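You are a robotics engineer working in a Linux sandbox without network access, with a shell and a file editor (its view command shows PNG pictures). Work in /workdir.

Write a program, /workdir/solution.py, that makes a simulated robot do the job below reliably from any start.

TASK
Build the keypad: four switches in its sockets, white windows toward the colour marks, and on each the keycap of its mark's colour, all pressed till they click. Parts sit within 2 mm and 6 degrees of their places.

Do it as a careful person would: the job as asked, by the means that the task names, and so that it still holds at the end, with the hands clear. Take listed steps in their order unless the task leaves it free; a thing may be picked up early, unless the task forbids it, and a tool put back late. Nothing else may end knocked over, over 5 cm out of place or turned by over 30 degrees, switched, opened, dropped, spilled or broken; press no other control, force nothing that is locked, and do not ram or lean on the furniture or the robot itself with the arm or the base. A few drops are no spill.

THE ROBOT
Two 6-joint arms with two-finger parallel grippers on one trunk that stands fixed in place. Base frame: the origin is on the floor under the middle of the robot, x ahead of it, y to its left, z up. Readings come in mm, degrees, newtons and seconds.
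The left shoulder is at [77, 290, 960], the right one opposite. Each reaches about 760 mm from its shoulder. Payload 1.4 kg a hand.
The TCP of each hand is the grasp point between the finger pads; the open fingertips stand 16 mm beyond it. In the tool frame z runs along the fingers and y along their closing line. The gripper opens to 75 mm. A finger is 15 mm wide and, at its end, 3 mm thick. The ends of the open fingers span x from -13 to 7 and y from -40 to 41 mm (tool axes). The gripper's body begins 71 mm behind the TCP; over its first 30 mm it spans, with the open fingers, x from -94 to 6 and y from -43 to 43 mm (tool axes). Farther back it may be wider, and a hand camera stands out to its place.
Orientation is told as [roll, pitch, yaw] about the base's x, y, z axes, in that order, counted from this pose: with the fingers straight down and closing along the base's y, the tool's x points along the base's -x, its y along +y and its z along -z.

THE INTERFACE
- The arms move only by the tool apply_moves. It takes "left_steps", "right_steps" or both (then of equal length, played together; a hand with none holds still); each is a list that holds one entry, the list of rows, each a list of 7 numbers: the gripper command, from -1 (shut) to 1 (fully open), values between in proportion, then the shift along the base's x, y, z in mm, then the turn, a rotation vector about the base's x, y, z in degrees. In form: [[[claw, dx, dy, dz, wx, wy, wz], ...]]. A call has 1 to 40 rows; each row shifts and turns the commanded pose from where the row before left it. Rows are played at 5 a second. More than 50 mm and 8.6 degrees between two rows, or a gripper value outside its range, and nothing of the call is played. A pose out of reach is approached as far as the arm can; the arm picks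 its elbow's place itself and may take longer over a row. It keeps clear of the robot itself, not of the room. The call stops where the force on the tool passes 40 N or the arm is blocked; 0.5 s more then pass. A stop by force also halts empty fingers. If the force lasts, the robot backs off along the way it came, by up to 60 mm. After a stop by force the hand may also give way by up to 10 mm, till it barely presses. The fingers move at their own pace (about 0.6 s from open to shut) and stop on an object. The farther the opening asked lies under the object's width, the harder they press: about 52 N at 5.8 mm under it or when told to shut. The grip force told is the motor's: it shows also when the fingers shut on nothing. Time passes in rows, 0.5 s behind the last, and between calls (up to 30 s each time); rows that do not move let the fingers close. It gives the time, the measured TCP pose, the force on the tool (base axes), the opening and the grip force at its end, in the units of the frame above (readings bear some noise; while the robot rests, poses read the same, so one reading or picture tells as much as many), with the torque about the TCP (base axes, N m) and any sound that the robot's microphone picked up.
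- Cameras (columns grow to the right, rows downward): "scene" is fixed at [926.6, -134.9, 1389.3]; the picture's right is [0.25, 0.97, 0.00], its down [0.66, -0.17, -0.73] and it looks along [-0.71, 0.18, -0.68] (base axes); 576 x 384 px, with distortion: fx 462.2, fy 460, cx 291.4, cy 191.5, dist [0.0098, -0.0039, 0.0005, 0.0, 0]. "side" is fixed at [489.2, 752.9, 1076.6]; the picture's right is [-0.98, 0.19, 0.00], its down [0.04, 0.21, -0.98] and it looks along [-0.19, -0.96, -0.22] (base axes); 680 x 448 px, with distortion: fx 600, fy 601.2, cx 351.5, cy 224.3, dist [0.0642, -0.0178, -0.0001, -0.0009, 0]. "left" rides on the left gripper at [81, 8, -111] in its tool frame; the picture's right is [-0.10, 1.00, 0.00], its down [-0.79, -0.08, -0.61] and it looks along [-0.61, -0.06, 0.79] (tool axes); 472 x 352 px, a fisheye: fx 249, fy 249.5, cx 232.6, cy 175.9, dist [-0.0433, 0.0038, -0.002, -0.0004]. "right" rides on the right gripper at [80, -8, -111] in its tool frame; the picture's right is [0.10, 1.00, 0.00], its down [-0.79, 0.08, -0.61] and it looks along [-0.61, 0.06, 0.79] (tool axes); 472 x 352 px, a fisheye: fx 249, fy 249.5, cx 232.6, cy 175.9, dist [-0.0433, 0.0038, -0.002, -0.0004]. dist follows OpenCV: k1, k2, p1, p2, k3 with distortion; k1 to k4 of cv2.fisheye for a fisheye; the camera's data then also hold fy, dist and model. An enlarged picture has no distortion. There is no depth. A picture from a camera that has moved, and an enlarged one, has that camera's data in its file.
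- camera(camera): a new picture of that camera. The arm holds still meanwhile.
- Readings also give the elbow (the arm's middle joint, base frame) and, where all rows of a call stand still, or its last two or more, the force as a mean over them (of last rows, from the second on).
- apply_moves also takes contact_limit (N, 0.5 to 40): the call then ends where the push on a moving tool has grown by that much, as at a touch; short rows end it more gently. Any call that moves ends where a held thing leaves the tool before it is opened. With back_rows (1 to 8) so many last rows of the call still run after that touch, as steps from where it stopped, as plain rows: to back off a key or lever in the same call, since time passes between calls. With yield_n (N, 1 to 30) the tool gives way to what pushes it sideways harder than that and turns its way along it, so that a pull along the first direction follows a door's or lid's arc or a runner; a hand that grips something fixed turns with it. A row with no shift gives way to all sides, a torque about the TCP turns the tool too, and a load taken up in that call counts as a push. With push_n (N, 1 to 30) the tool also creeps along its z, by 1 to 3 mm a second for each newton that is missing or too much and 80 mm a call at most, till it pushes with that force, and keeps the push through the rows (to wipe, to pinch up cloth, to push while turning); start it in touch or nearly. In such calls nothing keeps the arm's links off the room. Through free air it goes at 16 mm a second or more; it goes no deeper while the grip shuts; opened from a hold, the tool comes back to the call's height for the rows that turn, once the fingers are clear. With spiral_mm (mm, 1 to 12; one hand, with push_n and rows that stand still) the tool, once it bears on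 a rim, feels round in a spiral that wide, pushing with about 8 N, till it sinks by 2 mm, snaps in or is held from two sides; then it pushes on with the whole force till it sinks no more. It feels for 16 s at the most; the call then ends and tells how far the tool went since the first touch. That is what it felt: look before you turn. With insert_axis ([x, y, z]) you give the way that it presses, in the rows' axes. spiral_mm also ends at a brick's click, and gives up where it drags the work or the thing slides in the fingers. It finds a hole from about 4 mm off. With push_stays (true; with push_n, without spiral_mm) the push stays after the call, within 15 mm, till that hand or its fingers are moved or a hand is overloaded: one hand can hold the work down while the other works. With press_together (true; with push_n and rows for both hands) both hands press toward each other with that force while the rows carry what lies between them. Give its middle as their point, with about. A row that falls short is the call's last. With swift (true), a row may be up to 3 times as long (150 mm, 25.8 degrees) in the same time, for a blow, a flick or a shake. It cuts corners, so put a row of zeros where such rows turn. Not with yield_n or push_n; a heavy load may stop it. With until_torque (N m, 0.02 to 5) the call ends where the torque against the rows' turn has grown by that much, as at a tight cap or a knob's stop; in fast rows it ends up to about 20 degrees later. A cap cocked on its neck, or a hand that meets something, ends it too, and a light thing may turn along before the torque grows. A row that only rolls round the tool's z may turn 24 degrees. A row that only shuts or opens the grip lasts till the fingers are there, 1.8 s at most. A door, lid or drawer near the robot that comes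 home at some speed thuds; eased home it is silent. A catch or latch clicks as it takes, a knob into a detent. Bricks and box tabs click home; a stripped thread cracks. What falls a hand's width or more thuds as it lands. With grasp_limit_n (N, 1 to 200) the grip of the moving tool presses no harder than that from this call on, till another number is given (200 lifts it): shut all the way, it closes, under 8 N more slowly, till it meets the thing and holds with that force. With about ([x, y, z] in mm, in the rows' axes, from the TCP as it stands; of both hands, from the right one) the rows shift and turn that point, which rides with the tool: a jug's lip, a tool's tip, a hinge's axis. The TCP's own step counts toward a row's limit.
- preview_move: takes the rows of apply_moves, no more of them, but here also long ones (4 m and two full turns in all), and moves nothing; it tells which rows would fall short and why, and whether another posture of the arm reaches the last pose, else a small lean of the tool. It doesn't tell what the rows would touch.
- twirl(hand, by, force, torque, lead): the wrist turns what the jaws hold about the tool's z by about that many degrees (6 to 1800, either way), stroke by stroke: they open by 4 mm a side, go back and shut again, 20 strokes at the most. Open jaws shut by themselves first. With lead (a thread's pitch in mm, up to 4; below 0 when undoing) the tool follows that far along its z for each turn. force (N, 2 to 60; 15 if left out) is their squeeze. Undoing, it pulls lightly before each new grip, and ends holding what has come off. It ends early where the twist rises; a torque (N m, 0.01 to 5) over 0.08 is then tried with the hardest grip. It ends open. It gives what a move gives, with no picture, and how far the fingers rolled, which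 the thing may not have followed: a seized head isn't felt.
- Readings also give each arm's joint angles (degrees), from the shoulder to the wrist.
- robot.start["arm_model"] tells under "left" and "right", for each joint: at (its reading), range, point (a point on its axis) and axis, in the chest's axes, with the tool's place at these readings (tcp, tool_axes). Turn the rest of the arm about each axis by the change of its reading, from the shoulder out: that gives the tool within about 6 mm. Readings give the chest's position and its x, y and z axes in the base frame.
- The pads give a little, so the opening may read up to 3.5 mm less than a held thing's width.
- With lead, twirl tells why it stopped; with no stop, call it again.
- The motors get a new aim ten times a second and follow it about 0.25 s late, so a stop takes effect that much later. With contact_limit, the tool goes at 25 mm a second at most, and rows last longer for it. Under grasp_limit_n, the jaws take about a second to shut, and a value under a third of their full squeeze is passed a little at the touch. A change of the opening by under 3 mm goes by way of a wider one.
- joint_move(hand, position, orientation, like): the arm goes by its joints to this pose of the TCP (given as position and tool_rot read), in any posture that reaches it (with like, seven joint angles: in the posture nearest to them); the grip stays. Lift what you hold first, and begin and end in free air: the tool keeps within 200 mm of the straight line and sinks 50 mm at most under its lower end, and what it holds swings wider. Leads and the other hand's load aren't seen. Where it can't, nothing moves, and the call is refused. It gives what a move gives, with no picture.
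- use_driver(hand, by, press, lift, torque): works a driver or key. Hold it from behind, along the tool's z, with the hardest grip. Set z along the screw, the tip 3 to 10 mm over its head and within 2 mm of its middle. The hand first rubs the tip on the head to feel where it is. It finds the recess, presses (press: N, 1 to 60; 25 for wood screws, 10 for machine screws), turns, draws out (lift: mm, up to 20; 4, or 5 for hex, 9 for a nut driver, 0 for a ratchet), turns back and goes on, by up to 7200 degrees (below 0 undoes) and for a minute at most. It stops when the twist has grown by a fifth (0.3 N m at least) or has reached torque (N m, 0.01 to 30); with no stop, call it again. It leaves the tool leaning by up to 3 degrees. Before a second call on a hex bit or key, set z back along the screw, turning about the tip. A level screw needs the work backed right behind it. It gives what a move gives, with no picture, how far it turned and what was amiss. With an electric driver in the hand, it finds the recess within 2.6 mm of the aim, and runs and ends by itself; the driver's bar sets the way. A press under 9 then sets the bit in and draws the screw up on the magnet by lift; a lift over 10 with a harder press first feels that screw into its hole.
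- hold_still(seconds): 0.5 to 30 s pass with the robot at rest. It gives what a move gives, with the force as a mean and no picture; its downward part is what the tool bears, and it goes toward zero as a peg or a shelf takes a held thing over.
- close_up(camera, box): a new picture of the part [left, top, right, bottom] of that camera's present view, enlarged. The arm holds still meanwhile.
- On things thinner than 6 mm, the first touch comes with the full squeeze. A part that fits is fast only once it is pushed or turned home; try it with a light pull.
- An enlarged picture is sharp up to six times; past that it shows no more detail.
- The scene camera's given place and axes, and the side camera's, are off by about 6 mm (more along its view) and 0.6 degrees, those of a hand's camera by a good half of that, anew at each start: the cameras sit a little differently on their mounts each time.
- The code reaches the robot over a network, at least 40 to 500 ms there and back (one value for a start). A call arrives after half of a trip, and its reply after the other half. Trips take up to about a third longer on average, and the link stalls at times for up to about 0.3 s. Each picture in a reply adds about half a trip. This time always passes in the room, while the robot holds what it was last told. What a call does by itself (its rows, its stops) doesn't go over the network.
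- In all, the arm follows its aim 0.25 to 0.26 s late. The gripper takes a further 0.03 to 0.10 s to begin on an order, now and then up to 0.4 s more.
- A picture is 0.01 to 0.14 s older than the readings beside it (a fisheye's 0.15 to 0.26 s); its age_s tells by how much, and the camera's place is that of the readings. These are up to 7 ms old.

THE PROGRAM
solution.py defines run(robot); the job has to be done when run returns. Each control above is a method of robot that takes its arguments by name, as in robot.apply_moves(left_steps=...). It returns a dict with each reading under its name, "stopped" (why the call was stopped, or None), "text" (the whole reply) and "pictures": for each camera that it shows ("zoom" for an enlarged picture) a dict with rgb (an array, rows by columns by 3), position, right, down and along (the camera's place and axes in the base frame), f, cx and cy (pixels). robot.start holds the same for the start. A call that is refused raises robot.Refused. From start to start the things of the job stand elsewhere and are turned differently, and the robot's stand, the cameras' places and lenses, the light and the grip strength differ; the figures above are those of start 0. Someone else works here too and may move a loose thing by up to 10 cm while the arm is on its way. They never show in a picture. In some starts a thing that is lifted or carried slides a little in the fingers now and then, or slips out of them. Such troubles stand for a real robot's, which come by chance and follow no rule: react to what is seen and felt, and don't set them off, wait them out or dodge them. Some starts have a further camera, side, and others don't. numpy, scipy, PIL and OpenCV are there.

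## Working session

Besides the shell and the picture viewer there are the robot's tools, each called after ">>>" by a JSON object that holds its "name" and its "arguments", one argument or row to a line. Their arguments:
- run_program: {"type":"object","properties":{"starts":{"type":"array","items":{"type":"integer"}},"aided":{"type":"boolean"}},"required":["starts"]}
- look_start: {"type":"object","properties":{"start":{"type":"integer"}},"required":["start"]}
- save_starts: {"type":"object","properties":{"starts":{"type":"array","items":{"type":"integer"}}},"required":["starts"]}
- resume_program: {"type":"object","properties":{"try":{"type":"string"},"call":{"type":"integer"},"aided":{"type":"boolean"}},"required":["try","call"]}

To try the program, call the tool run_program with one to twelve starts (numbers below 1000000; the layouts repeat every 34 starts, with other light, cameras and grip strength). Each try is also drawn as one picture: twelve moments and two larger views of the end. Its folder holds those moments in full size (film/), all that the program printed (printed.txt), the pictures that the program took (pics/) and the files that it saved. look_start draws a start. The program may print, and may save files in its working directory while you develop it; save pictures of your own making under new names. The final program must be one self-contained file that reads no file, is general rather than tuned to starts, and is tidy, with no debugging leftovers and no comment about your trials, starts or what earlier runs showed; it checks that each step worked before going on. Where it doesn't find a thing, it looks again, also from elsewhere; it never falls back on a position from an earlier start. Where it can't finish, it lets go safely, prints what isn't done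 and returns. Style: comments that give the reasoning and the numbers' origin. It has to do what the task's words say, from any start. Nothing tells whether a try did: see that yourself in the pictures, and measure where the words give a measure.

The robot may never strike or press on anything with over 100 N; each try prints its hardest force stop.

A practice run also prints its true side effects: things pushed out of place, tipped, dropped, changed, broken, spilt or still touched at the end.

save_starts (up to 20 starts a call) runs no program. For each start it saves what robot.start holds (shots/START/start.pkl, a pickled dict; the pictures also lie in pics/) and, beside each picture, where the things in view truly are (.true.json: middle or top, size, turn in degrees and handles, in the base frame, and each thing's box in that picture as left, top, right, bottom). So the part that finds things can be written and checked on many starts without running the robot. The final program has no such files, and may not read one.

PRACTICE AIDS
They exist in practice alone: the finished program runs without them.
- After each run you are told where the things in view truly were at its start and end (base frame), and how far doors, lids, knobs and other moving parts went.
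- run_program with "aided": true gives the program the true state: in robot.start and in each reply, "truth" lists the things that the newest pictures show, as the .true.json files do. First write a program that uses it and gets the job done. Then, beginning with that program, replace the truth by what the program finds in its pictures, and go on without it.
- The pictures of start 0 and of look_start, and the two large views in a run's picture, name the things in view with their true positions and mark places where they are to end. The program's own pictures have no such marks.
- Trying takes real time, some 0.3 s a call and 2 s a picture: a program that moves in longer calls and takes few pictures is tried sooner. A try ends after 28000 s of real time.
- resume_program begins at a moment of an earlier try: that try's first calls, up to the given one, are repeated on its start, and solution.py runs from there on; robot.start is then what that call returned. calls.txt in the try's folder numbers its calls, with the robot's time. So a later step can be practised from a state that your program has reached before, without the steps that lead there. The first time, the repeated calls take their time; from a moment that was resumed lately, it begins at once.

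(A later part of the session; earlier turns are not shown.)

View /workdir/v/m.png

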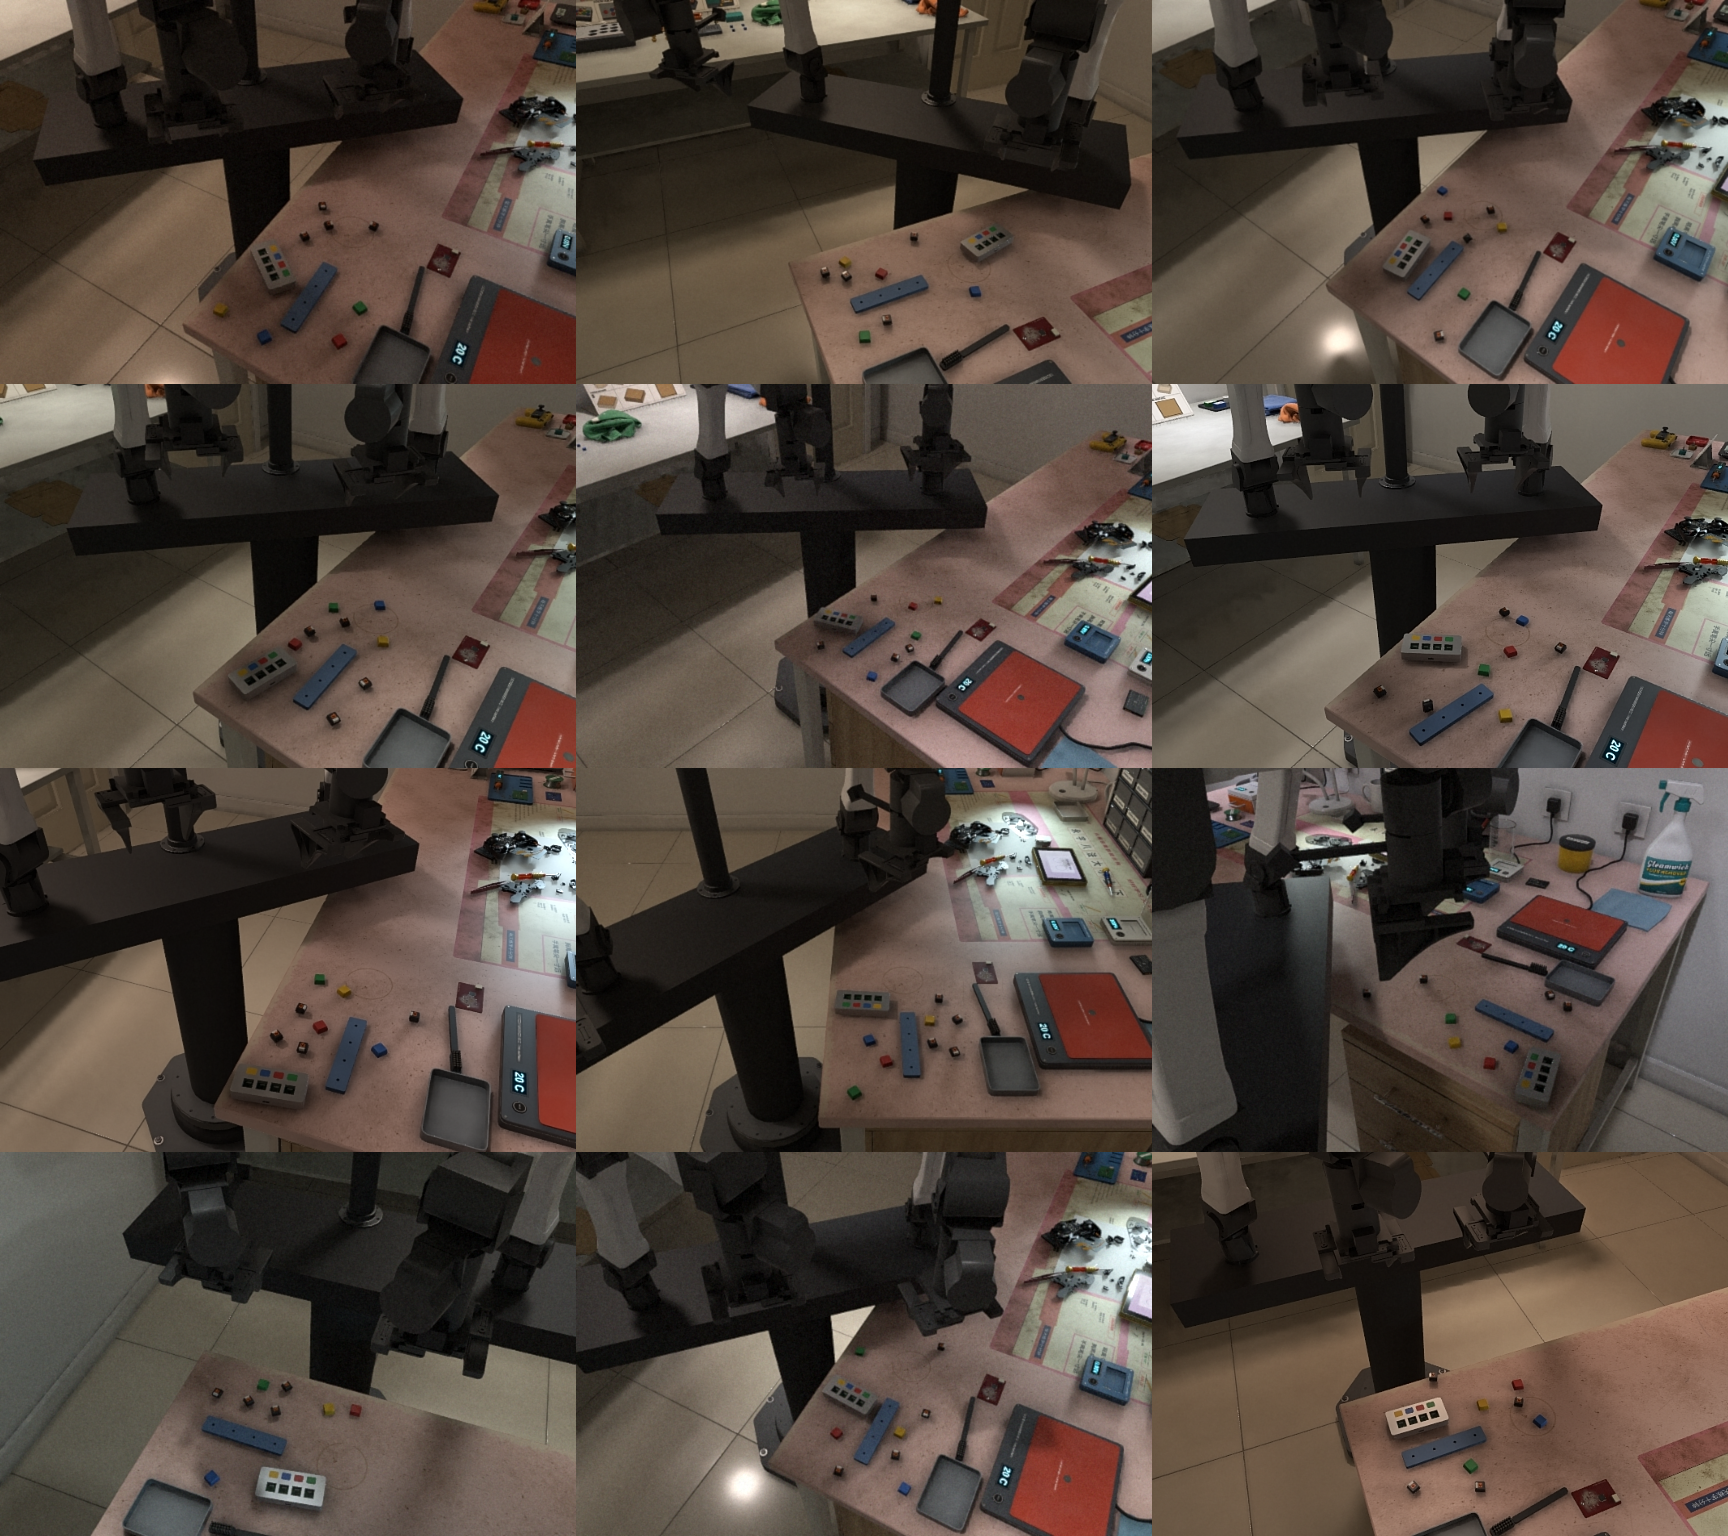

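```bash
cd /workdir; cat > tab2.py <<'E'
import json,glob,pickle,numpy as np
allp=[]
for s in range(34):
    st=pickle.load(open(f'shots/{s}/start.pkl','rb'))
    th={}
    for f in glob.glob(f'shots/{s}/pics/*.true.json'):
        for t in json.load(open(f))['things']:
            th[(t['name'],tuple(t['centre']))]=t
    P=[t for t in th.values() if any(w in t['name'] for w in('keypad','key switch','keycap'))]
    allp+=[t['centre'] for t in P]
    case=[t for t in P if 'keypad' in t['name']]
    small=[t for t in P if 'keypad' not in t['name']]
    c=np.array([t['centre'][:2] for t in small]); d=np.linalg.norm(c[:,None]-c[None],axis=2)+np.eye(len(c))*999
    print(s,len(st['pictures']),len(P),'case',case[0]['centre'],case[0]['yaw'],'mind %.0f'%d.min(),[(t['name'],t['centre'],t['tilt'],t['yaw'],t['foot_top_z']) for t in P if t['tilt']>0], 'scene',st['pictures']['scene']['position'])
allp=np.array(allp);print(allp.min(0),allp.max(0))
E
python3 tab2.py
cat > solution.py <<'E'
import numpy as np, cv2
def run(robot):
    print([m for m in dir(robot) if not m.startswith('_')])
    r=robot.close_up(camera='scene',box=[235,225,331,289])
    print(r['text']); print({k:v for k,v in r['pictures']['zoom'].items() if k!='rgb'}, r['pictures']['zoom']['rgb'].shape)
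    r=robot.close_up(camera='scene',box=[290,190,386,254])
    r=robot.apply_moves(left_steps=[[[1,10,-6,-12,0,0,0]]*10])
    print(r['text'], list(r['pictures']))
    r=robot.camera(camera='left')
    print(r['text'])
    print(r.keys())
    r=robot.close_up(camera='left',box=[130,0,330,150])
    print(r['text']); print({k:v for k,v in r['pictures']['zoom'].items() if k!='rgb'}, r['pictures']['zoom']['rgb'].shape)
    print(r['truth'])
    r=robot.apply_moves(left_steps=[[[-1,0,0,0,0,0,0]]*5])
    r=robot.camera(camera='left')
    r=robot.close_up(camera='left',box=[180,100,300,220])
    r=robot.camera(camera='side')
    r=robot.camera(camera='right')
E
```

```text
0 4 9 case [431.0, -49.0, 759.0] -171.0 mind 52 [] scene [ 926.6 -134.9 1389.3]
1 4 9 case [316.0, 204.0, 759.0] -34.0 mind 39 [] scene [ 967.   219.1 1377.1]
2 4 9 case [464.0, 18.0, 759.0] -37.0 mind 46 [('key switch', [442.0, 139.0, 758.0], 142, -70.0, [746.0, 770.0])] scene [ 939.2   19.6 1438.4]
3 4 9 case [486.0, -98.0, 759.0] -60.0 mind 36 [] scene [ 975.5 -121.5 1317.6]
4 4 9 case [488.0, 37.0, 759.0] -111.0 mind 41 [] scene [1346.3   65.8 1516.2]
5 4 9 case [444.0, 7.0, 759.0] -104.0 mind 38 [('key switch', [565.0, -19.0, 758.0], 103, 100.0, [748.0, 767.0])] scene [1018.8  -67.2 1304.8]
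6 4 9 case [508.0, -58.0, 759.0] -127.0 mind 45 [] scene [ 909.1 -228.1 1339.5]
7 4 9 case [342.0, 40.0, 759.0] 41.0 mind 40 [] scene [ 817.7 -424.6 1450. ]
8 4 9 case [466.0, -99.0, 759.0] -120.0 mind 40 [] scene [ 248.7 -594.3 1344. ]
9 4 9 case [516.0, 49.0, 759.0] -80.0 mind 43 [] scene [ 817.9  172.6 1475.8]
10 4 9 case [347.0, 41.0, 759.0] -139.0 mind 47 [] scene [ 782.4  -70.1 1502. ]
11 4 9 case [489.0, -80.0, 759.0] -92.0 mind 39 [] scene [ 902.  -191.2 1446.6]
12 4 9 case [305.0, 79.0, 759.0] 51.0 mind 49 [] scene [ 864.1 -107.  1536.2]
13 4 9 case [486.0, 51.0, 759.0] -43.0 mind 44 [] scene [ 834.   561.2 1315.1]
14 4 9 case [449.0, 159.0, 759.0] 10.0 mind 54 [] scene [ 866.5  109.3 1449.1]
15 4 9 case [526.0, -92.0, 759.0] -47.0 mind 41 [] scene [ 834.6 -257.3 1508. ]
16 4 9 case [479.0, -40.0, 759.0] 163.0 mind 56 [] scene [ 816.3  447.3 1384.4]
17 4 9 case [575.0, 37.0, 759.0] 72.0 mind 45 [] scene [ 945.   179.  1353.3]
18 4 9 case [370.0, 79.0, 759.0] -158.0 mind 40 [] scene [ 986.3 -471.9 1373.2]
19 4 9 case [463.0, 46.0, 759.0] -164.0 mind 39 [] scene [ 623.2 -561.7 1510.3]
20 4 9 case [472.0, 130.0, 759.0] 60.0 mind 46 [] scene [ 876.9   91.4 1397.3]
21 4 9 case [434.0, 121.0, 759.0] -49.0 mind 59 [] scene [ 571.1 -341.4 1439.1]
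22 4 9 case [532.0, 7.0, 759.0] 124.0 mind 40 [] scene [ 787.6  604.4 1306.6]
23 4 9 case [392.0, -57.0, 759.0] -88.0 mind 46 [] scene [ 697.2  557.9 1290.8]
24 4 9 case [449.0, 18.0, 759.0] -45.0 mind 38 [] scene [ 964.4  -10.7 1308.5]
25 4 9 case [436.0, 67.0, 759.0] 175.0 mind 44 [] scene [ 847.5   55.9 1475.6]
26 4 9 case [383.0, 32.0, 759.0] -45.0 mind 59 [] scene [ 858.9  -37.2 1403.9]
27 4 9 case [428.0, -18.0, 759.0] -48.0 mind 45 [] scene [ 613.  -340.  1526.9]
28 4 9 case [417.0, -30.0, 759.0] -61.0 mind 38 [] scene [ 954.3  284.9 1356.1]
29 4 9 case [482.0, 88.0, 759.0] -160.0 mind 46 [] scene [ 923.9 -166.  1337.8]
30 4 9 case [425.0, 122.0, 759.0] -164.0 mind 33 [] scene [ 421.1 -621.3 1558. ]
31 4 9 case [408.0, -10.0, 759.0] -41.0 mind 54 [] scene [ 924.4  285.3 1320.8]
32 4 9 case [444.0, -2.0, 759.0] -30.0 mind 42 [] scene [ 919.2   35.5 1468.1]
33 4 9 case [497.0, 51.0, 759.0] -45.0 mind 42 [] scene [ 334.5 -543.2 1273.1]
[ 222. -179.  755.] [650. 312. 759.]
```

>>> {"name": "run_program", "arguments": {
  "starts": [0],
  "aided": true
}}

```text
start 0: the program ran to its end; ended at 7 s after 10 calls; force stops 0; side effects: none; picture: runs/004_start0/film.png
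truly, at the start (base frame, mm): keypad case middle [431.0, -49.0, 759.0], turned -171.0 degrees; key switch middle [364.0, 72.0, 759.0], turned -176.0 degrees; key switch middle [386.0, 152.0, 759.0], turned -45.0 degrees; key switch middle [312.0, 76.0, 759.0], turned 81.0 degrees; key switch middle [380.0, 22.0, 759.0], turned -78.0 degrees; green keycap middle [542.0, 68.0, 755.0], turned 109.0 degrees; red keycap middle [589.0, 19.0, 755.0], turned -73.0 degrees; blue keycap middle [555.0, -88.0, 755.0], turned 15.0 degrees; yellow keycap middle [492.0, -146.0, 755.0], turned 140.0 degrees; red circuit board middle [484.0, 244.0, 753.0], turned -45.0 degrees; switch holder middle [501.0, -1.0, 754.0], turned -45.0 degrees; antistatic brush middle [546.0, 159.0, 758.0], turned -37.0 degrees; parts tray middle [648.0, 76.0, 758.0], turned -45.0 degrees; test key middle [538.0, 434.0, 768.0], slid to -0.0 (shut 0.0, open 2.0); heat key middle [687.0, 144.0, 770.0], slid to -0.0 (shut 0.0, open 2.0); tweezer leg middle [240.0, 507.0, 755.0], turned to -0.0 degrees (shut 0.0, open 4.0)
truly, at the end (base frame, mm): keypad case middle [431.0, -49.0, 759.0], turned -171.0 degrees; key switch middle [364.0, 72.0, 759.0], turned -176.0 degrees; key switch middle [386.0, 152.0, 759.0], turned -45.0 degrees; key switch middle [312.0, 76.0, 759.0], turned 81.0 degrees; key switch middle [380.0, 22.0, 759.0], turned -78.0 degrees; green keycap middle [542.0, 68.0, 755.0], turned 109.0 degrees; red keycap middle [589.0, 19.0, 755.0], turned -73.0 degrees; blue keycap middle [555.0, -88.0, 755.0], turned 15.0 degrees; yellow keycap middle [492.0, -146.0, 755.0], turned 140.0 degrees; switch holder middle [501.0, -1.0, 754.0], turned -45.0 degrees; antistatic brush middle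 [546.0, 159.0, 758.0], turned -37.0 degrees; red circuit board middle [484.0, 244.0, 753.0], turned -45.0 degrees; parts tray middle [648.0, 76.0, 758.0], turned -45.0 degrees; heat key middle [687.0, 144.0, 770.0], slid to -0.0 (shut 0.0, open 2.0); screen warmer middle [680.0, 257.0, 761.0], turned -45.0 degrees; top pedestal drawer middle [483.0, 186.0, 503.0], slid to 0.0 (shut 0.0, open 455.0)
truly, parts that move: test key slides from 0 (shut) to 2 (open) mm: -0 at the start, -0 to -0 on the way, -0 at the end; heat key slides from 0 (shut) to 2 (open) mm: -0 at the start, -0 to -0 on the way, -0 at the end; tweezer leg turns from 0 (shut) to 4 (open) degrees: -0 at the start, -0 to -0 on the way, -0 at the end; top pedestal drawer slides from 0 (shut) to 455 (open) mm: 0 at the start, 0 to 0 on the way, 0 at the end
'down': array([ 0.7882, -0.0768,  0.6106]), 'along': array([ 0.6071, -0.0652, -0.792 ]), 'f': 430.8, 'cx': 243.1, 'cy': 466.4, 'age_s': 0.165} (472, 472, 3)
[{'name': 'keypad case', 'centre': [431.0, -49.0, 759.0], 'size': [100.0, 48.0, 18.0], 'yaw': -171.0, 'tilt': 0, 'foot_top_z': [750.0, 768.0]}, {'name': 'key switch', 'centre': [364.0, 72.0, 759.0], 'size': [16.0, 16.0, 18.0], 'yaw': -176.0, 'tilt': 0, 'foot_top_z': [750.0, 768.0]}, {'name': 'key switch', 'centre': [386.0, 152.0, 759.0], 'size': [16.0, 16.0, 18.0], 'yaw': -45.0, 'tilt': 0, 'foot_top_z': [750.0, 768.0]}, {'name': 'key switch', 'centre': [312.0, 76.0, 759.0], 'size': [16.0, 16.0, 18.0], 'yaw': 81.0, 'tilt': 0, 'foot_top_z': [750.0, 768.0]}, {'name': 'key switch', 'centre': [380.0, 22.0, 759.0], 'size': [16.0, 16.0, 18.0], 'yaw': -78.0, 'tilt': 0, 'foot_top_z': [750.0, 768.0]}, {'name': 'green keycap', 'centre': [542.0, 68.0, 755.0], 'size': [18.0, 18.0, 9.0], 'yaw': 109.0, 'tilt':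 0, 'foot_top_z': [750.0, 759.0]}, {'name': 'red keycap', 'centre': [589.0, 19.0, 755.0], 'size': [18.0, 18.0, 9.0], 'yaw': -73.0, 'tilt': 0, 'foot_top_z': [750.0, 759.0]}, {'name': 'blue keycap', 'centre': [555.0, -88.0, 755.0], 'size': [18.0, 18.0, 9.0], 'yaw': 15.0, 'tilt': 0, 'foot_top_z': [750.0, 759.0]}, {'name': 'yellow keycap', 'centre': [492.0, -146.0, 755.0], 'size': [18.0, 18.0, 9.0], 'yaw': 140.0, 'tilt': 0, 'foot_top_z': [750.0, 759.0]}, {'name': 'switch holder', 'centre': [501.0, -1.0, 754.0], 'size': [140.0, 28.0, 8.0], 'yaw': -45.0, 'tilt': 0, 'foot_top_z': [750.0, 758.0]}, {'name': 'antistatic brush', 'centre': [546.0, 159.0, 758.0], 'size': [138.0, 14.0, 17.0], 'yaw': -37.0, 'tilt': 0, 'foot_top_z': [750.0, 767.0]}, {'name': 'red circuit board', 'centre': [484.0, 244.0, 753.0], 'size': [64.0, 42.0, 6.0], 'yaw': -45.0, 'tilt': 0, 'foot_top_z': [750.0, 756.0]}, {'name': 'parts tray', 'centre': [648.0, 76.0, 758.0], 'size': [110.0, 80.0, 16.0], 'yaw': -45.0, 'tilt': 0, 'foot_top_z': [750.0, 766.0]}, {'name': 'heat key', 'centre': [687.0, 144.0, 770.0], 'handles': [[687.0, 144.0, 771.0]], 'moves': 'slides', 'axis': [0.0, 0.0, -1.0], 'now': -0.0, 'shut_open': [0.0, 2.0]}, {'name': 'screen warmer', 'centre': [680.0, 257.0, 761.0], 'size': [220.0, 195.0, 22.0], 'yaw': -45.0, 'tilt': 0, 'foot_top_z': [750.0, 772.0]}, {'name': 'top pedestal drawer', 'centre': [483.0, 186.0, 503.0], 'handles': [[313.0, 16.0, 516.0]], 'moves': 'slides', 'axis': [-0.71, -0.71, 0.0], 'now': 0.0, 'shut_open': [0.0, 455.0]}]
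```

```bash
cd /workdir/runs/004_start0; ls -R . | head -60; cat calls.txt; head -c 5000 printed.txt
```

```text
.:
calls.txt
film
film.png
pics
printed.txt
solution.py

./film:
00_0s.png
01_0s.png
02_0s.png
03_6s.png
04_6s.png
05_6s.png
06_6s.png
07_6s.png
08_6s.png
09_7s.png
10_7s.png
11_7s.png

./pics:
000_left.json
000_left.png
000_right.json
000_right.png
000_scene.json
000_scene.png
000_side.json
000_side.png
001_zoom.json
001_zoom.png
002_zoom.json
002_zoom.png
004_left.json
004_left.png
005_zoom.json
005_zoom.png
008_left.json
008_left.png
009_zoom.json
009_zoom.png
010_side.json
010_side.png
011_right.json
011_right.png
1 0.1 s close_up
2 0.4 s close_up
3 3.1 s apply_moves
4 3.3 s camera
5 3.5 s close_up
6 5.7 s apply_moves
7 5.9 s camera
8 6.1 s close_up
9 6.4 s camera
10 6.6 s camera
['Refused', 'start']
5.98 times; it has an f, cx and cy of its own
{'position': array([ 926.6, -134.9, 1389.3]), 'right': array([0.2475, 0.9689, 0.    ]), 'down': array([ 0.6606, -0.1687, -0.7316]), 'along': array([-0.7088,  0.1811, -0.6818]), 'f': 2762.3, 'cx': 338.2, 'cy': -201.3, 'age_s': 0.048} (384, 576, 3)
clock: 3.1
left_position: [403.5, 74.2, 850.3]
left_tool_rot: [-0.2, 0.2, -0.2]
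left_ft_force: [-4.3, 2.3, -1.2]
left_ft_torque: [-0.02, 0.02, -0.02]
left_opening: 74.9
left_gripper_force: 0.1
left_joint angles: [30.2, 44.1, 0.0, 73.3, 62.7, 89.8, 30.0]
left_elbow: [235.8, 197.9, 1150.0]
right_position: [305.5, -135.4, 970.4]
right_tool_rot: [0.3, -0.1, 0.1]
right_ft_force: [-1.3, -0.7, 0.7]
right_ft_torque: [0.0, 0.02, -0.01]
right_opening: 74.9
right_gripper_force: 0.1
right_joint angles: [29.5, 13.1, 0.0, 92.1, 74.6, 89.8, 29.4]
right_elbow: [129.0, -261.0, 1217.0]
left joints allow a turn about the tool's z of: [150.0, -90.0]
chest position: [-0.1, -0.1, 960.0]
chest axes: [[1.0, 0.0, 0.0], [0.0, 1.0, 0.0], [0.0, 0.0, 1.0]] []
taken
dict_keys(['stopped', 'text', 'taken', 'truth', 'pictures'])
1.73 times; it has an f, cx and cy of its own
{'position': array([322.6,  81.6, 961.7]), 'right': array([ 0.1007,  0.9949, -0.0048]), 'down': array([ 0.7882, -0.0768,  0.6106]), 'along': array([ 0.6071, -0.0652, -0.792 ]), 'f': 430.8, 'cx': 243.1, 'cy': 466.4, 'age_s': 0.165} (472, 472, 3)
[{'name': 'keypad case', 'centre': [431.0, -49.0, 759.0], 'size': [100.0, 48.0, 18.0], 'yaw': -171.0, 'tilt': 0, 'foot_top_z': [750.0, 768.0]}, {'name': 'key switch', 'centre': [364.0, 72.0, 759.0], 'size': [16.0, 16.0, 18.0], 'yaw': -176.0, 'tilt': 0, 'foot_top_z': [750.0, 768.0]}, {'name': 'key switch', 'centre': [386.0, 152.0, 759.0], 'size': [16.0, 16.0, 18.0], 'yaw': -45.0, 'tilt': 0, 'foot_top_z': [750.0, 768.0]}, {'name': 'key switch', 'centre': [312.0, 76.0, 759.0], 'size': [16.0, 16.0, 18.0], 'yaw': 81.0, 'tilt': 0, 'foot_top_z': [750.0, 768.0]}, {'name': 'key switch', 'centre': [380.0, 22.0, 759.0], 'size': [16.0, 16.0, 18.0], 'yaw': -78.0, 'tilt': 0, 'foot_top_z': [750.0, 768.0]}, {'name': 'green keycap', 'centre': [542.0, 68.0, 755.0], 'size': [18.0, 18.0, 9.0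], 'yaw': 109.0, 'tilt': 0, 'foot_top_z': [750.0, 759.0]}, {'name': 'red keycap', 'centre': [589.0, 19.0, 755.0], 'size': [18.0, 18.0, 9.0], 'yaw': -73.0, 'tilt': 0, 'foot_top_z': [750.0, 759.0]}, {'name': 'blue keycap', 'centre': [555.0, -88.0, 755.0], 'size': [18.0, 18.0, 9.0], 'yaw': 15.0, 'tilt': 0, 'foot_top_z': [750.0, 759.0]}, {'name': 'yellow keycap', 'centre': [492.0, -146.0, 755.0], 'size': [18.0, 18.0, 9.0], 'yaw': 140.0, 'tilt': 0, 'foot_top_z': [750.0, 759.0]}, {'name': 'switch holder', 'centre': [501.0, -1.0, 754.0], 'size': [140.0, 28.0, 8.0], 'yaw': -45.0, 'tilt': 0, 'foot_top_z': [750.0, 758.0]}, {'name': 'antistatic brush', 'centre': [546.0, 159.0, 758.0], 'size': [138.0, 14.0, 17.0], 'yaw': -37.0, 'tilt': 0, 'foot_top_z': [750.0, 767.0]}, {'name': 'red circuit board', 'centre': [484.0, 244.0, 753.0], 'size': [64.0, 42.0, 6.0], 'yaw': -45.0, 'tilt': 0, 'foot_top_z': [750.0, 756.0]}, {'name': 'parts tray', 'centre': [648.0, 76.0, 758.0], 'size': [110.0, 80.0, 16.0], 'yaw': -45.0, 'tilt': 0, 'foot_top_z': [750.0, 766.0]}, {'name': 'heat key', 'centre': [687.0, 144.0, 770.0], 'handles': [[687.0, 144.0, 771.0]], 'moves': 'slides', 'axis': [0.0, 0.0, -1.0], 'now': -0.0, 'shut_open': [0.0, 2.0]}, {'name': 'screen warmer', 'centre': [680.0, 257.0, 761.0], 'size': [220.0, 195.0, 22.0], 'yaw': -45.0, 'tilt': 0, 'foot_top_z': [750.0, 772.0]}, {'name': 'top pedestal drawer', 'centre': [483.0, 186.0, 503.0], 'handles': [[313.0, 16.0, 516.0]], 'moves': 'slides', 'axis': [-0.71, -0.71, 0.0], 'now': 0.0, 'shut_open': [0.0, 455.0]}]
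```

View /workdir/runs/004_start0/film.png

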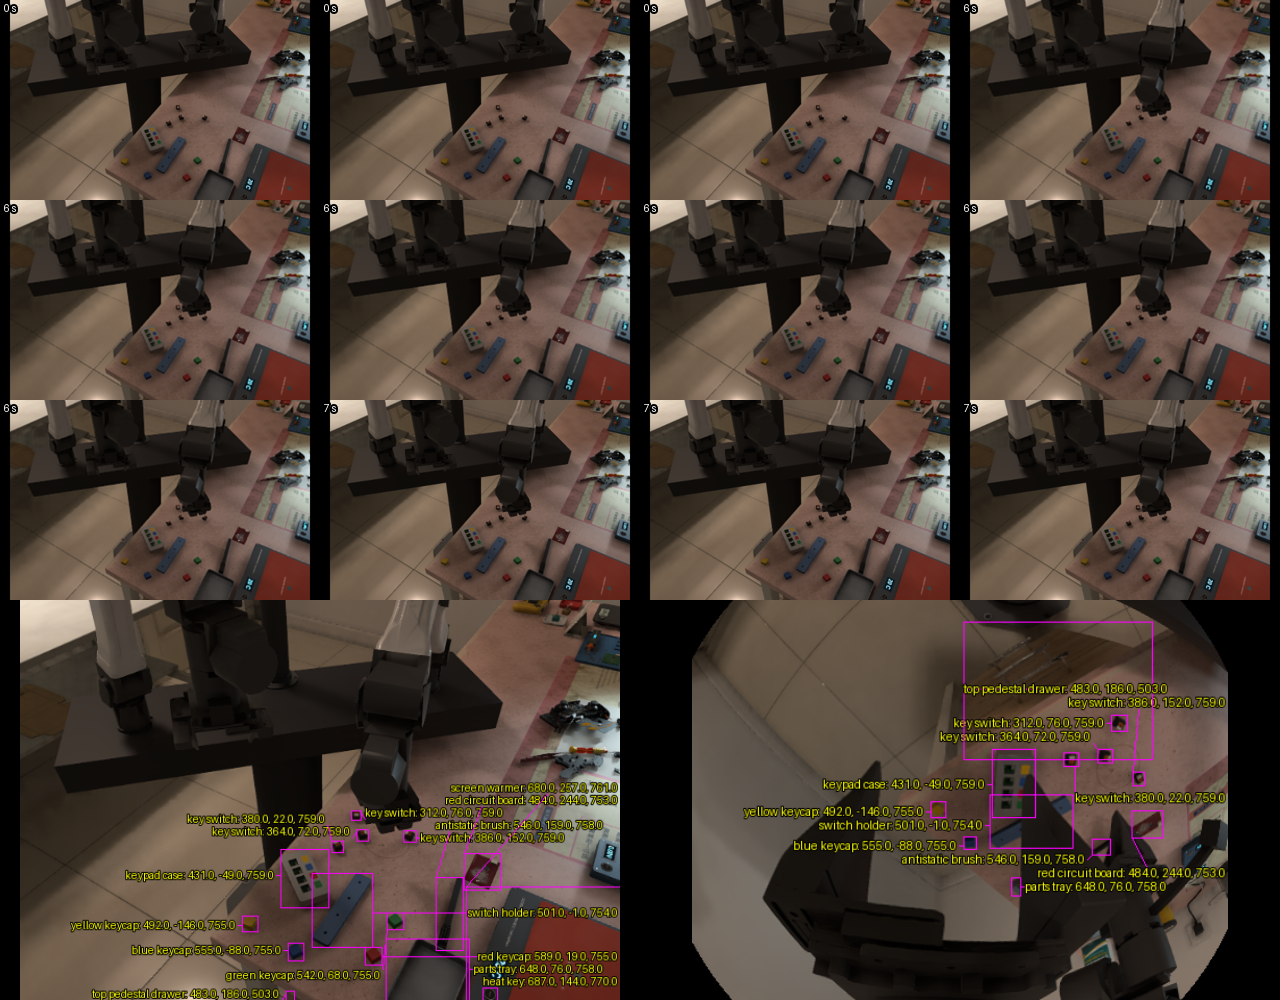

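```bash
cd /workdir; python3 -c "
import cv2,numpy as np
d='runs/004_start0/pics/'
def L(n,g=1.8):
    i=cv2.imread(d+n); print(n,i.shape); i=np.clip(i.astype(float)*g,0,255).astype(np.uint8)
    o=np.zeros((480,580,3),np.uint8); o[:i.shape[0],:i.shape[1]]=i[:480,:580]; return o
cv2.imwrite('v/m.png',np.vstack([np.hstack([L('001_zoom.png'),L('002_zoom.png'),L('004_left.png')]),np.hstack([L('005_zoom.png'),L('008_left.png'),L('009_zoom.png')])]))
"; cat runs/004_start0/pics/009_zoom.json
```

```text
001_zoom.png (384, 576, 3)
002_zoom.png (384, 576, 3)
004_left.png (352, 472, 3)
005_zoom.png (472, 472, 3)
008_left.png (352, 472, 3)
009_zoom.png (472, 472, 3)
{"position": [323.4, 81.3, 961.6], "right": [0.0999, 0.995, -0.0047], "down": [0.7881, -0.0762, 0.6108], "along": [0.6074, -0.0646, -0.7918], "f": 921.4, "cx": 205.3, "cy": 300.6, "age_s": 0.192}
```

View /workdir/v/m.png

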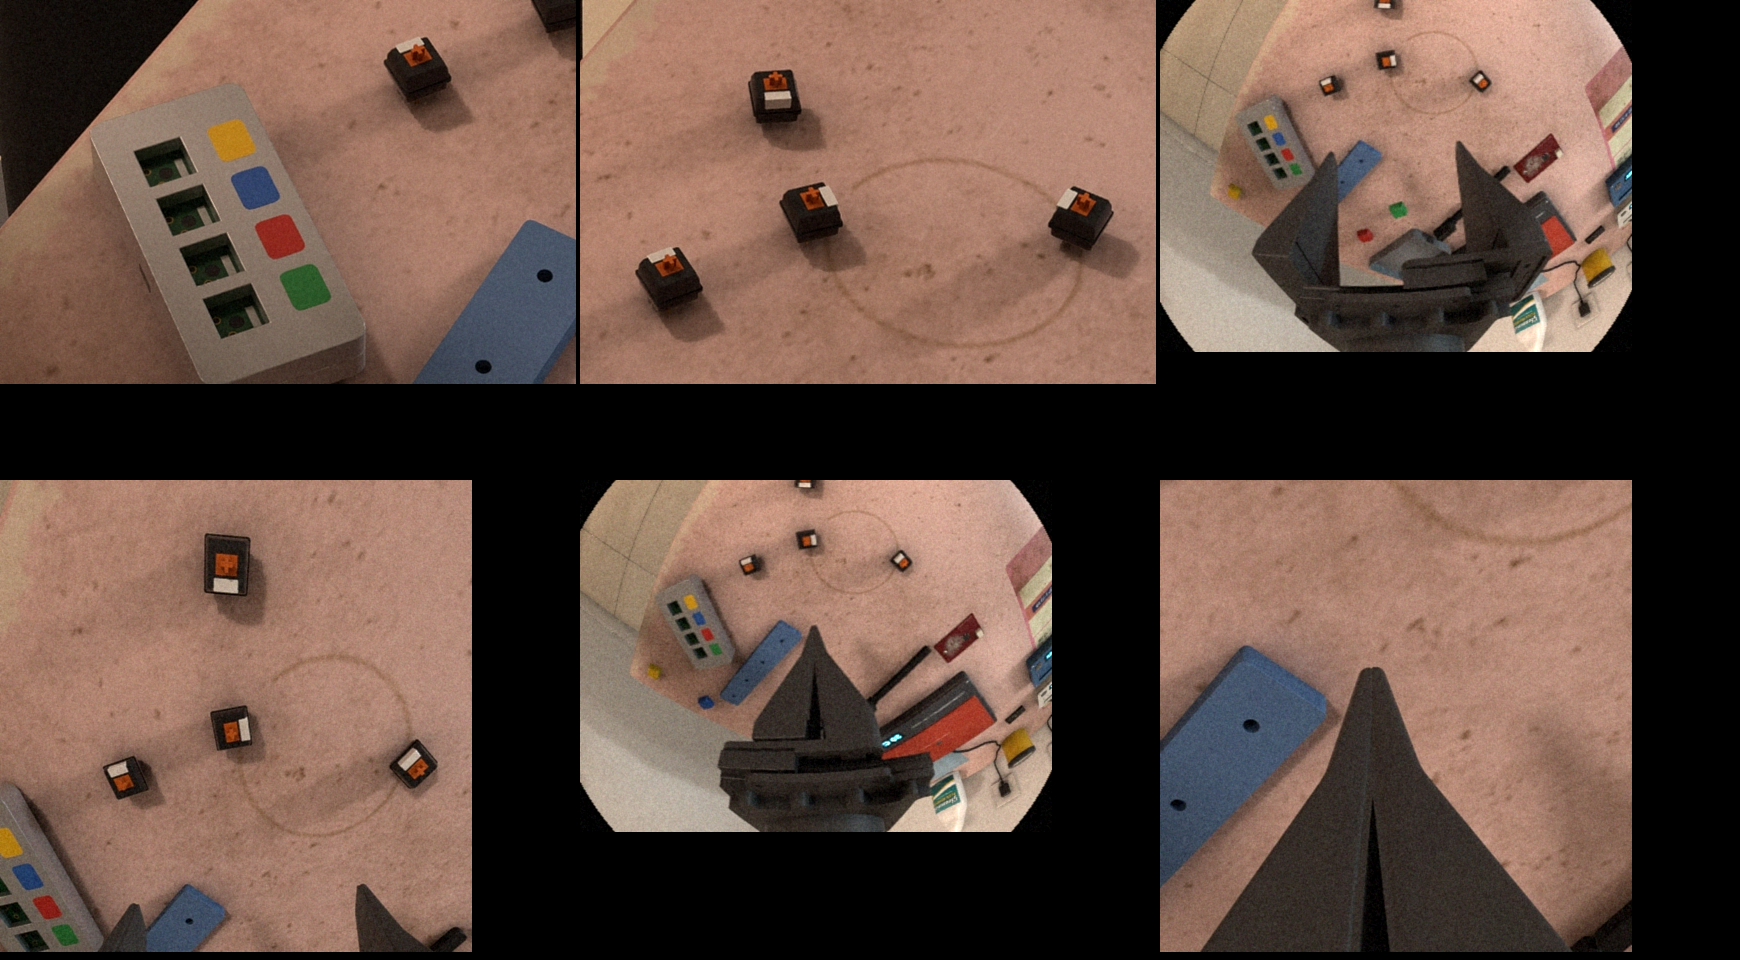

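```bash
mkdir -p /workdir/dev && cd /workdir/dev && cat > xlib.py <<'E'
import numpy as np, cv2, pickle, time
from scipy.spatial.transform import Rotation as Rot
np.set_printoptions(precision=2,suppress=True,linewidth=150)
R0=np.diag([-1.,1,-1])
def rpy(a): return Rot.from_euler('xyz',a,degrees=True).as_matrix()@R0
def rv(R): return np.degrees(Rot.from_matrix(R).as_rotvec())
def exp(w): return Rot.from_rotvec(np.radians(w)).as_matrix()
class X:
    def __init__(s,robot):
        s.robot=robot; s.r=robot.start; s.log=[]; s.cmd={}; s.g={'left':1,'right':1}
        s.fish={h:robot.start['pictures'][h] for h in robot.start.get('pictures',{})}
        for h in ('left','right'): s.cmd[h]=s.pose(h)
    def pose(s,h): return np.array(s.r[h+'_position']),rpy(s.r[h+'_tool_rot'])
    def rows(s,h,rows,**k):
        s.r=s.robot.apply_moves(**{h+'_steps':[[[float(v) for v in r] for r in rows]]},**k)
        p,R=s.cmd[h]
        for r in rows: p=p+np.array(r[1:4]); R=exp(r[4:7])@R
        s.cmd[h]=(p,R); s.g[h]=rows[-1][0]
        if s.r['stopped']: print('STOP',s.r['stopped'])
        return s.r
    def go(s,h,p,R=None,g=None,v=25,settle=1,meas=False,**k):
        p0,Rc=s.pose(h) if meas else s.cmd[h]
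        if R is None: R=Rc
        if g is None: g=s.g[h]
        d=np.array(p)-p0; w=rv(R@Rc.T)
        n=int(max(1,np.ceil(np.linalg.norm(d)/v),np.ceil(np.linalg.norm(w)/7)))
        return s.rows(h,[[g,*(d/n),*(w/n)]]*n+[[g,0,0,0,0,0,0]]*settle,**k)
    def show(s,h,t=''):
        p,R=s.pose(h); pc,Rc=s.cmd[h]
        print(t,'t',s.r['clock'],'p',p,'p-cmd',p-pc,'rot-cmd',rv(R@Rc.T),'F',s.r[h+'_ft_force'],'op',s.r[h+'_opening'],s.r[h+'_gripper_force'])
    def zoom(s,cam,box,tag=''):
        r=s.robot.close_up(camera=cam,box=[int(round(b)) for b in box]); s.keep(r['pictures']['zoom'],cam,tag,r,box); return r['pictures']['zoom']
    def pic(s,cam,tag=''):
        r=s.robot.camera(camera=cam); s.keep(r['pictures'][cam],cam,tag,r); return r['pictures'][cam]
    def keep(s,p,cam,tag,r,box=None):
        s.log.append(dict(pic=p,cam=cam,tag=tag,box=box,truth=r.get('truth'),read={k:v for k,v in s.r.items() if k not in('pictures','truth','arm_model')}))
    def save(s): pickle.dump(dict(log=s.log,arm_model=s.robot.start.get('arm_model')),open('log.pkl','wb'))
    def px(s,cam,P):
        c=s.fish[cam]; pos=c['position']; A=np.array([c['right'],c['down'],c['along']])
        if cam in('left','right'):
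            st=s.robot.start; p0,R0_=np.array(st[cam+'_position']),rpy(st[cam+'_tool_rot']); p,R=s.pose(cam)
            P=p0+R0_@R.T@(np.array(P)-p)
        q=A@(np.array(P)-pos)
        if c.get('model')=='fisheye':
            return cv2.fisheye.distortPoints(np.array([[q[:2]/q[2]]]),np.array([[c['f'],0,c['cx']],[0,c['fy'],c['cy']],[0,0,1]]),c['dist'])[0,0]
        return np.array([c['f']*q[0]/q[2]+c['cx'],c['fy']*q[1]/q[2]+c['cy']])
    def at(s,cam,P,half,tag=''):
        u,v=s.px(cam,P); H,W=s.fish[cam]['rgb'].shape[:2]
        u=np.clip(u,half,W-half); v=np.clip(v,half,H-half)
        return s.zoom(cam,[u-half,v-half,u+half,v+half],tag)
def things(r,name): return [t for t in r['truth'] if name in t['name']]
E
cat > mk.sh <<'E'
#!/bin/bash
cat /workdir/dev/xlib.py "$1" > /workdir/solution.py
E
chmod +x mk.sh
cat > e1.py <<'E'
def run(robot):
    x=X(robot); h='left'
    x.go('right',[300,-330,980])
    case=np.array([431,-49,768.])
    # case from several directions
    for yaw,z in[(0,830),(-45,830),(-90,830),(40,830),(9,800)]:
        x.go(h,case+[0,0,z-768],rpy([0,0,yaw])); x.show(h,'case')
        x.at(h,case,75,'case')
    x.at(h,case,40,'case6')
    x.go(h,[431,-49,850])
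    sw=np.array([364,72,760.])
    for yaw in(-86,-45,4,49,94):
        x.go(h,sw+[0,0,45],rpy([0,0,yaw])); x.show(h,'sw')
        x.at(h,sw,40,'sw')
    x.at('side',[386,152,760],40,'sw')
    x.at('side',x.pose(h)[0],40,'fingers')
    x.at('scene',x.pose(h)[0],35,'fingers')
    x.go(h,[400,70,850],rpy([0,0,0]))
    cap=np.array([542,68,755.])
    for yaw in(19,-26,-71):
        x.go(h,cap+[0,0,45],rpy([0,0,yaw])); x.show(h,'cap')
        x.at(h,cap,40,'cap')
    x.at('side',cap,40,'cap')
    x.go(h,[450,70,830],rpy([0,0,0]))
    for d in ([1,0,0],[0,1,0],[0,0,1]):
        for k in [.5,.5,.5,.5,.5,.5,-.5,-.5,-.5,-.5,-.5,-.5,2,-2]:
            x.go(h,x.cmd[h][0]+k*np.array(d)); x.show(h,str(k*np.array(d)))
    for i in range(4):
        x.r=robot.hold_still(seconds=1); x.show(h,'hold')
    x.save()
E
./mk.sh e1.py
```

```text
(no output)
```

>>> {"name": "run_program", "arguments": {
  "starts": [0],
  "aided": true
}}

```text
start 0: the program ran to its end; ended at 93 s after 81 calls; force stops 0; side effects: none; picture: runs/005_start0/film.png
truly, at the start (base frame, mm): keypad case middle [431.0, -49.0, 759.0], turned -171.0 degrees; key switch middle [364.0, 72.0, 759.0], turned -176.0 degrees; key switch middle [386.0, 152.0, 759.0], turned -45.0 degrees; key switch middle [312.0, 76.0, 759.0], turned 81.0 degrees; key switch middle [380.0, 22.0, 759.0], turned -78.0 degrees; green keycap middle [542.0, 68.0, 755.0], turned 109.0 degrees; red keycap middle [589.0, 19.0, 755.0], turned -73.0 degrees; blue keycap middle [555.0, -88.0, 755.0], turned 15.0 degrees; yellow keycap middle [492.0, -146.0, 755.0], turned 140.0 degrees; red circuit board middle [484.0, 244.0, 753.0], turned -45.0 degrees; switch holder middle [501.0, -1.0, 754.0], turned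 -45.0 degrees; antistatic brush middle [546.0, 159.0, 758.0], turned -37.0 degrees; parts tray middle [648.0, 76.0, 758.0], turned -45.0 degrees; test key middle [538.0, 434.0, 768.0], slid to -0.0 (shut 0.0, open 2.0); heat key middle [687.0, 144.0, 770.0], slid to -0.0 (shut 0.0, open 2.0); tweezer leg middle [240.0, 507.0, 755.0], turned to -0.0 degrees (shut 0.0, open 4.0)
truly, at the end (base frame, mm): keypad case middle [431.0, -49.0, 759.0], turned -171.0 degrees; key switch middle [364.0, 72.0, 759.0], turned -176.0 degrees; key switch middle [386.0, 152.0, 759.0], turned -45.0 degrees; key switch middle [312.0, 76.0, 759.0], turned 81.0 degrees; key switch middle [380.0, 22.0, 759.0], turned -78.0 degrees; green keycap middle [542.0, 68.0, 755.0], turned 109.0 degrees; red keycap middle [589.0, 19.0, 755.0], turned -73.0 degrees; blue keycap middle [555.0, -88.0, 755.0], turned 15.0 degrees; yellow keycap middle [492.0, -146.0, 755.0], turned 140.0 degrees; switch holder middle [501.0, -1.0, 754.0], turned -45.0 degrees; antistatic brush middle [546.0, 159.0, 758.0], turned -37.0 degrees; red circuit board middle [484.0, 244.0, 753.0], turned -45.0 degrees; parts tray middle [648.0, 76.0, 758.0], turned -45.0 degrees; heat key middle [687.0, 144.0, 770.0], slid to -0.0 (shut 0.0, open 2.0); screen warmer middle [680.0, 257.0, 761.0], turned -45.0 degrees; top pedestal drawer middle [483.0, 186.0, 503.0], slid to 0.0 (shut 0.0, open 455.0)
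truly, parts that move: test key slides from 0 (shut) to 2 (open) mm: -0 at the start, -0 to -0 on the way, -0 at the end; heat key slides from 0 (shut) to 2 (open) mm: -0 at the start, -0 to -0 on the way, -0 at the end; tweezer leg turns from 0 (shut) to 4 (open) degrees: -0 at the start, -0 to -0 on the way, -0 at the end; top pedestal drawer slides from 0 (shut) to 455 (open) mm: 0 at the start, 0 to 0 on the way, 0 at the end
48.9] p-cmd [-41.4  25.3  18.9] rot-cmd [ 0.09 -0.56 61.9 ] F [1.4, -0.6, 0.0] op 74.9 0.1
[ 0 -2  0] t 70.9 p [409.3  95.2 849.4] p-cmd [-40.7  25.2  19.4] rot-cmd [-0.09 -0.67 61.7 ] F [-2.1, 2.2, -0.5] op 74.9 0.1
[0.  0.  0.5] t 72.0 p [408.2  95.5 849.8] p-cmd [-41.8  25.5  19.3] rot-cmd [ 0.09 -0.56 61.7 ] F [1.7, -0.2, -1.3] op 74.9 0.0
[0.  0.  0.5] t 73.1 p [408.3  95.5 849.8] p-cmd [-41.7  25.5  18.8] rot-cmd [ 0.09 -0.56 61.7 ] F [1.5, -0.3, -0.9] op 74.9 0.0
[0.  0.  0.5] t 74.1 p [408.3  95.6 849.9] p-cmd [-41.7  25.6  18.4] rot-cmd [ 0.09 -0.56 61.7 ] F [0.0, 0.6, -0.3] op 74.9 0.0
[0.  0.  0.5] t 75.2 p [409.4  95.3 850.9] p-cmd [-40.6  25.3  18.9] rot-cmd [-0.   -0.61 61.7 ] F [-0.9, 0.6, 0.1] op 74.9 0.1
[0.  0.  0.5] t 76.3 p [409.5  95.4 851.9] p-cmd [-40.5  25.4  19.4] rot-cmd [-0.   -0.61 61.7 ] F [-0.9, 0.8, -0.7] op 74.9 0.2
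[0.  0.  0.5] t 77.3 p [409.7  95.3 852.4] p-cmd [-40.3  25.3  19.4] rot-cmd [-0.   -0.61 61.7 ] F [0.1, 1.4, -1.7] op 74.9 0.1
[-0.  -0.  -0.5] t 78.4 p [408.8  95.4 851.8] p-cmd [-41.2  25.4  19.3] rot-cmd [ 0.09 -0.56 61.7 ] F [2.6, -0.3, -0.4] op 74.9 0.1
[-0.  -0.  -0.5] t 79.5 p [408.7  95.4 851.8] p-cmd [-41.3  25.4  19.8] rot-cmd [ 0.09 -0.56 61.7 ] F [2.5, -0.9, -0.4] op 74.9 0.1
[-0.  -0.  -0.5] t 80.5 p [409.9  96.2 852. ] p-cmd [-40.1  26.2  20.5] rot-cmd [ 0.09 -0.56 61.8 ] F [-1.6, 0.8, -0.2] op 74.9 0.0
[-0.  -0.  -0.5] t 81.6 p [409.4  95.2 852. ] p-cmd [-40.6  25.2  21. ] rot-cmd [-0.   -0.61 61.7 ] F [0.2, 0.1, 0.3] op 74.9 0.0
[-0.  -0.  -0.5] t 82.7 p [409.4  95.2 852. ] p-cmd [-40.6  25.2  21.5] rot-cmd [-0.   -0.61 61.7 ] F [-0.1, -0.7, 1.1] op 74.9 0.0
[-0.  -0.  -0.5] t 83.7 p [408.1  95.6 850.6] p-cmd [-41.9  25.6  20.6] rot-cmd [ 0.18 -0.5  61.7 ] F [1.5, -0.7, -0.6] op 74.9 0.1
[0 0 2] t 84.8 p [408.9  95.  851.5] p-cmd [-41.1  25.   19.5] rot-cmd [ 0.09 -0.56 61.7 ] F [-1.5, 0.6, -0.6] op 74.9 0.1
[ 0  0 -2] t 85.9 p [408.7  94.9 850.1] p-cmd [-41.3  24.9  20.1] rot-cmd [-0.   -0.61 61.7 ] F [0.0, 0.3, 2.3] op 74.9 0.1
hold t 87.5 p [408.7  94.9 850.1] p-cmd [-41.3  24.9  20.1] rot-cmd [-0.   -0.61 61.7 ] F [-0.8, 0.0, 0.5] op 74.9 0.0
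hold t 89.2 p [408.6  94.9 850. ] p-cmd [-41.4  24.9  20. ] rot-cmd [-0.   -0.61 61.7 ] F [0.3, 0.0, -0.1] op 74.9 0.1
hold t 90.8 p [408.6  94.9 850. ] p-cmd [-41.4  24.9  20. ] rot-cmd [-0.   -0.61 61.7 ] F [0.7, -0.3, 1.1] op 74.9 0.0
hold t 92.5 p [408.5  94.9 849.9] p-cmd [-41.5  24.9  19.9] rot-cmd [-0.   -0.61 61.7 ] F [0.7, 1.0, 0.9] op 74.9 0.1
```

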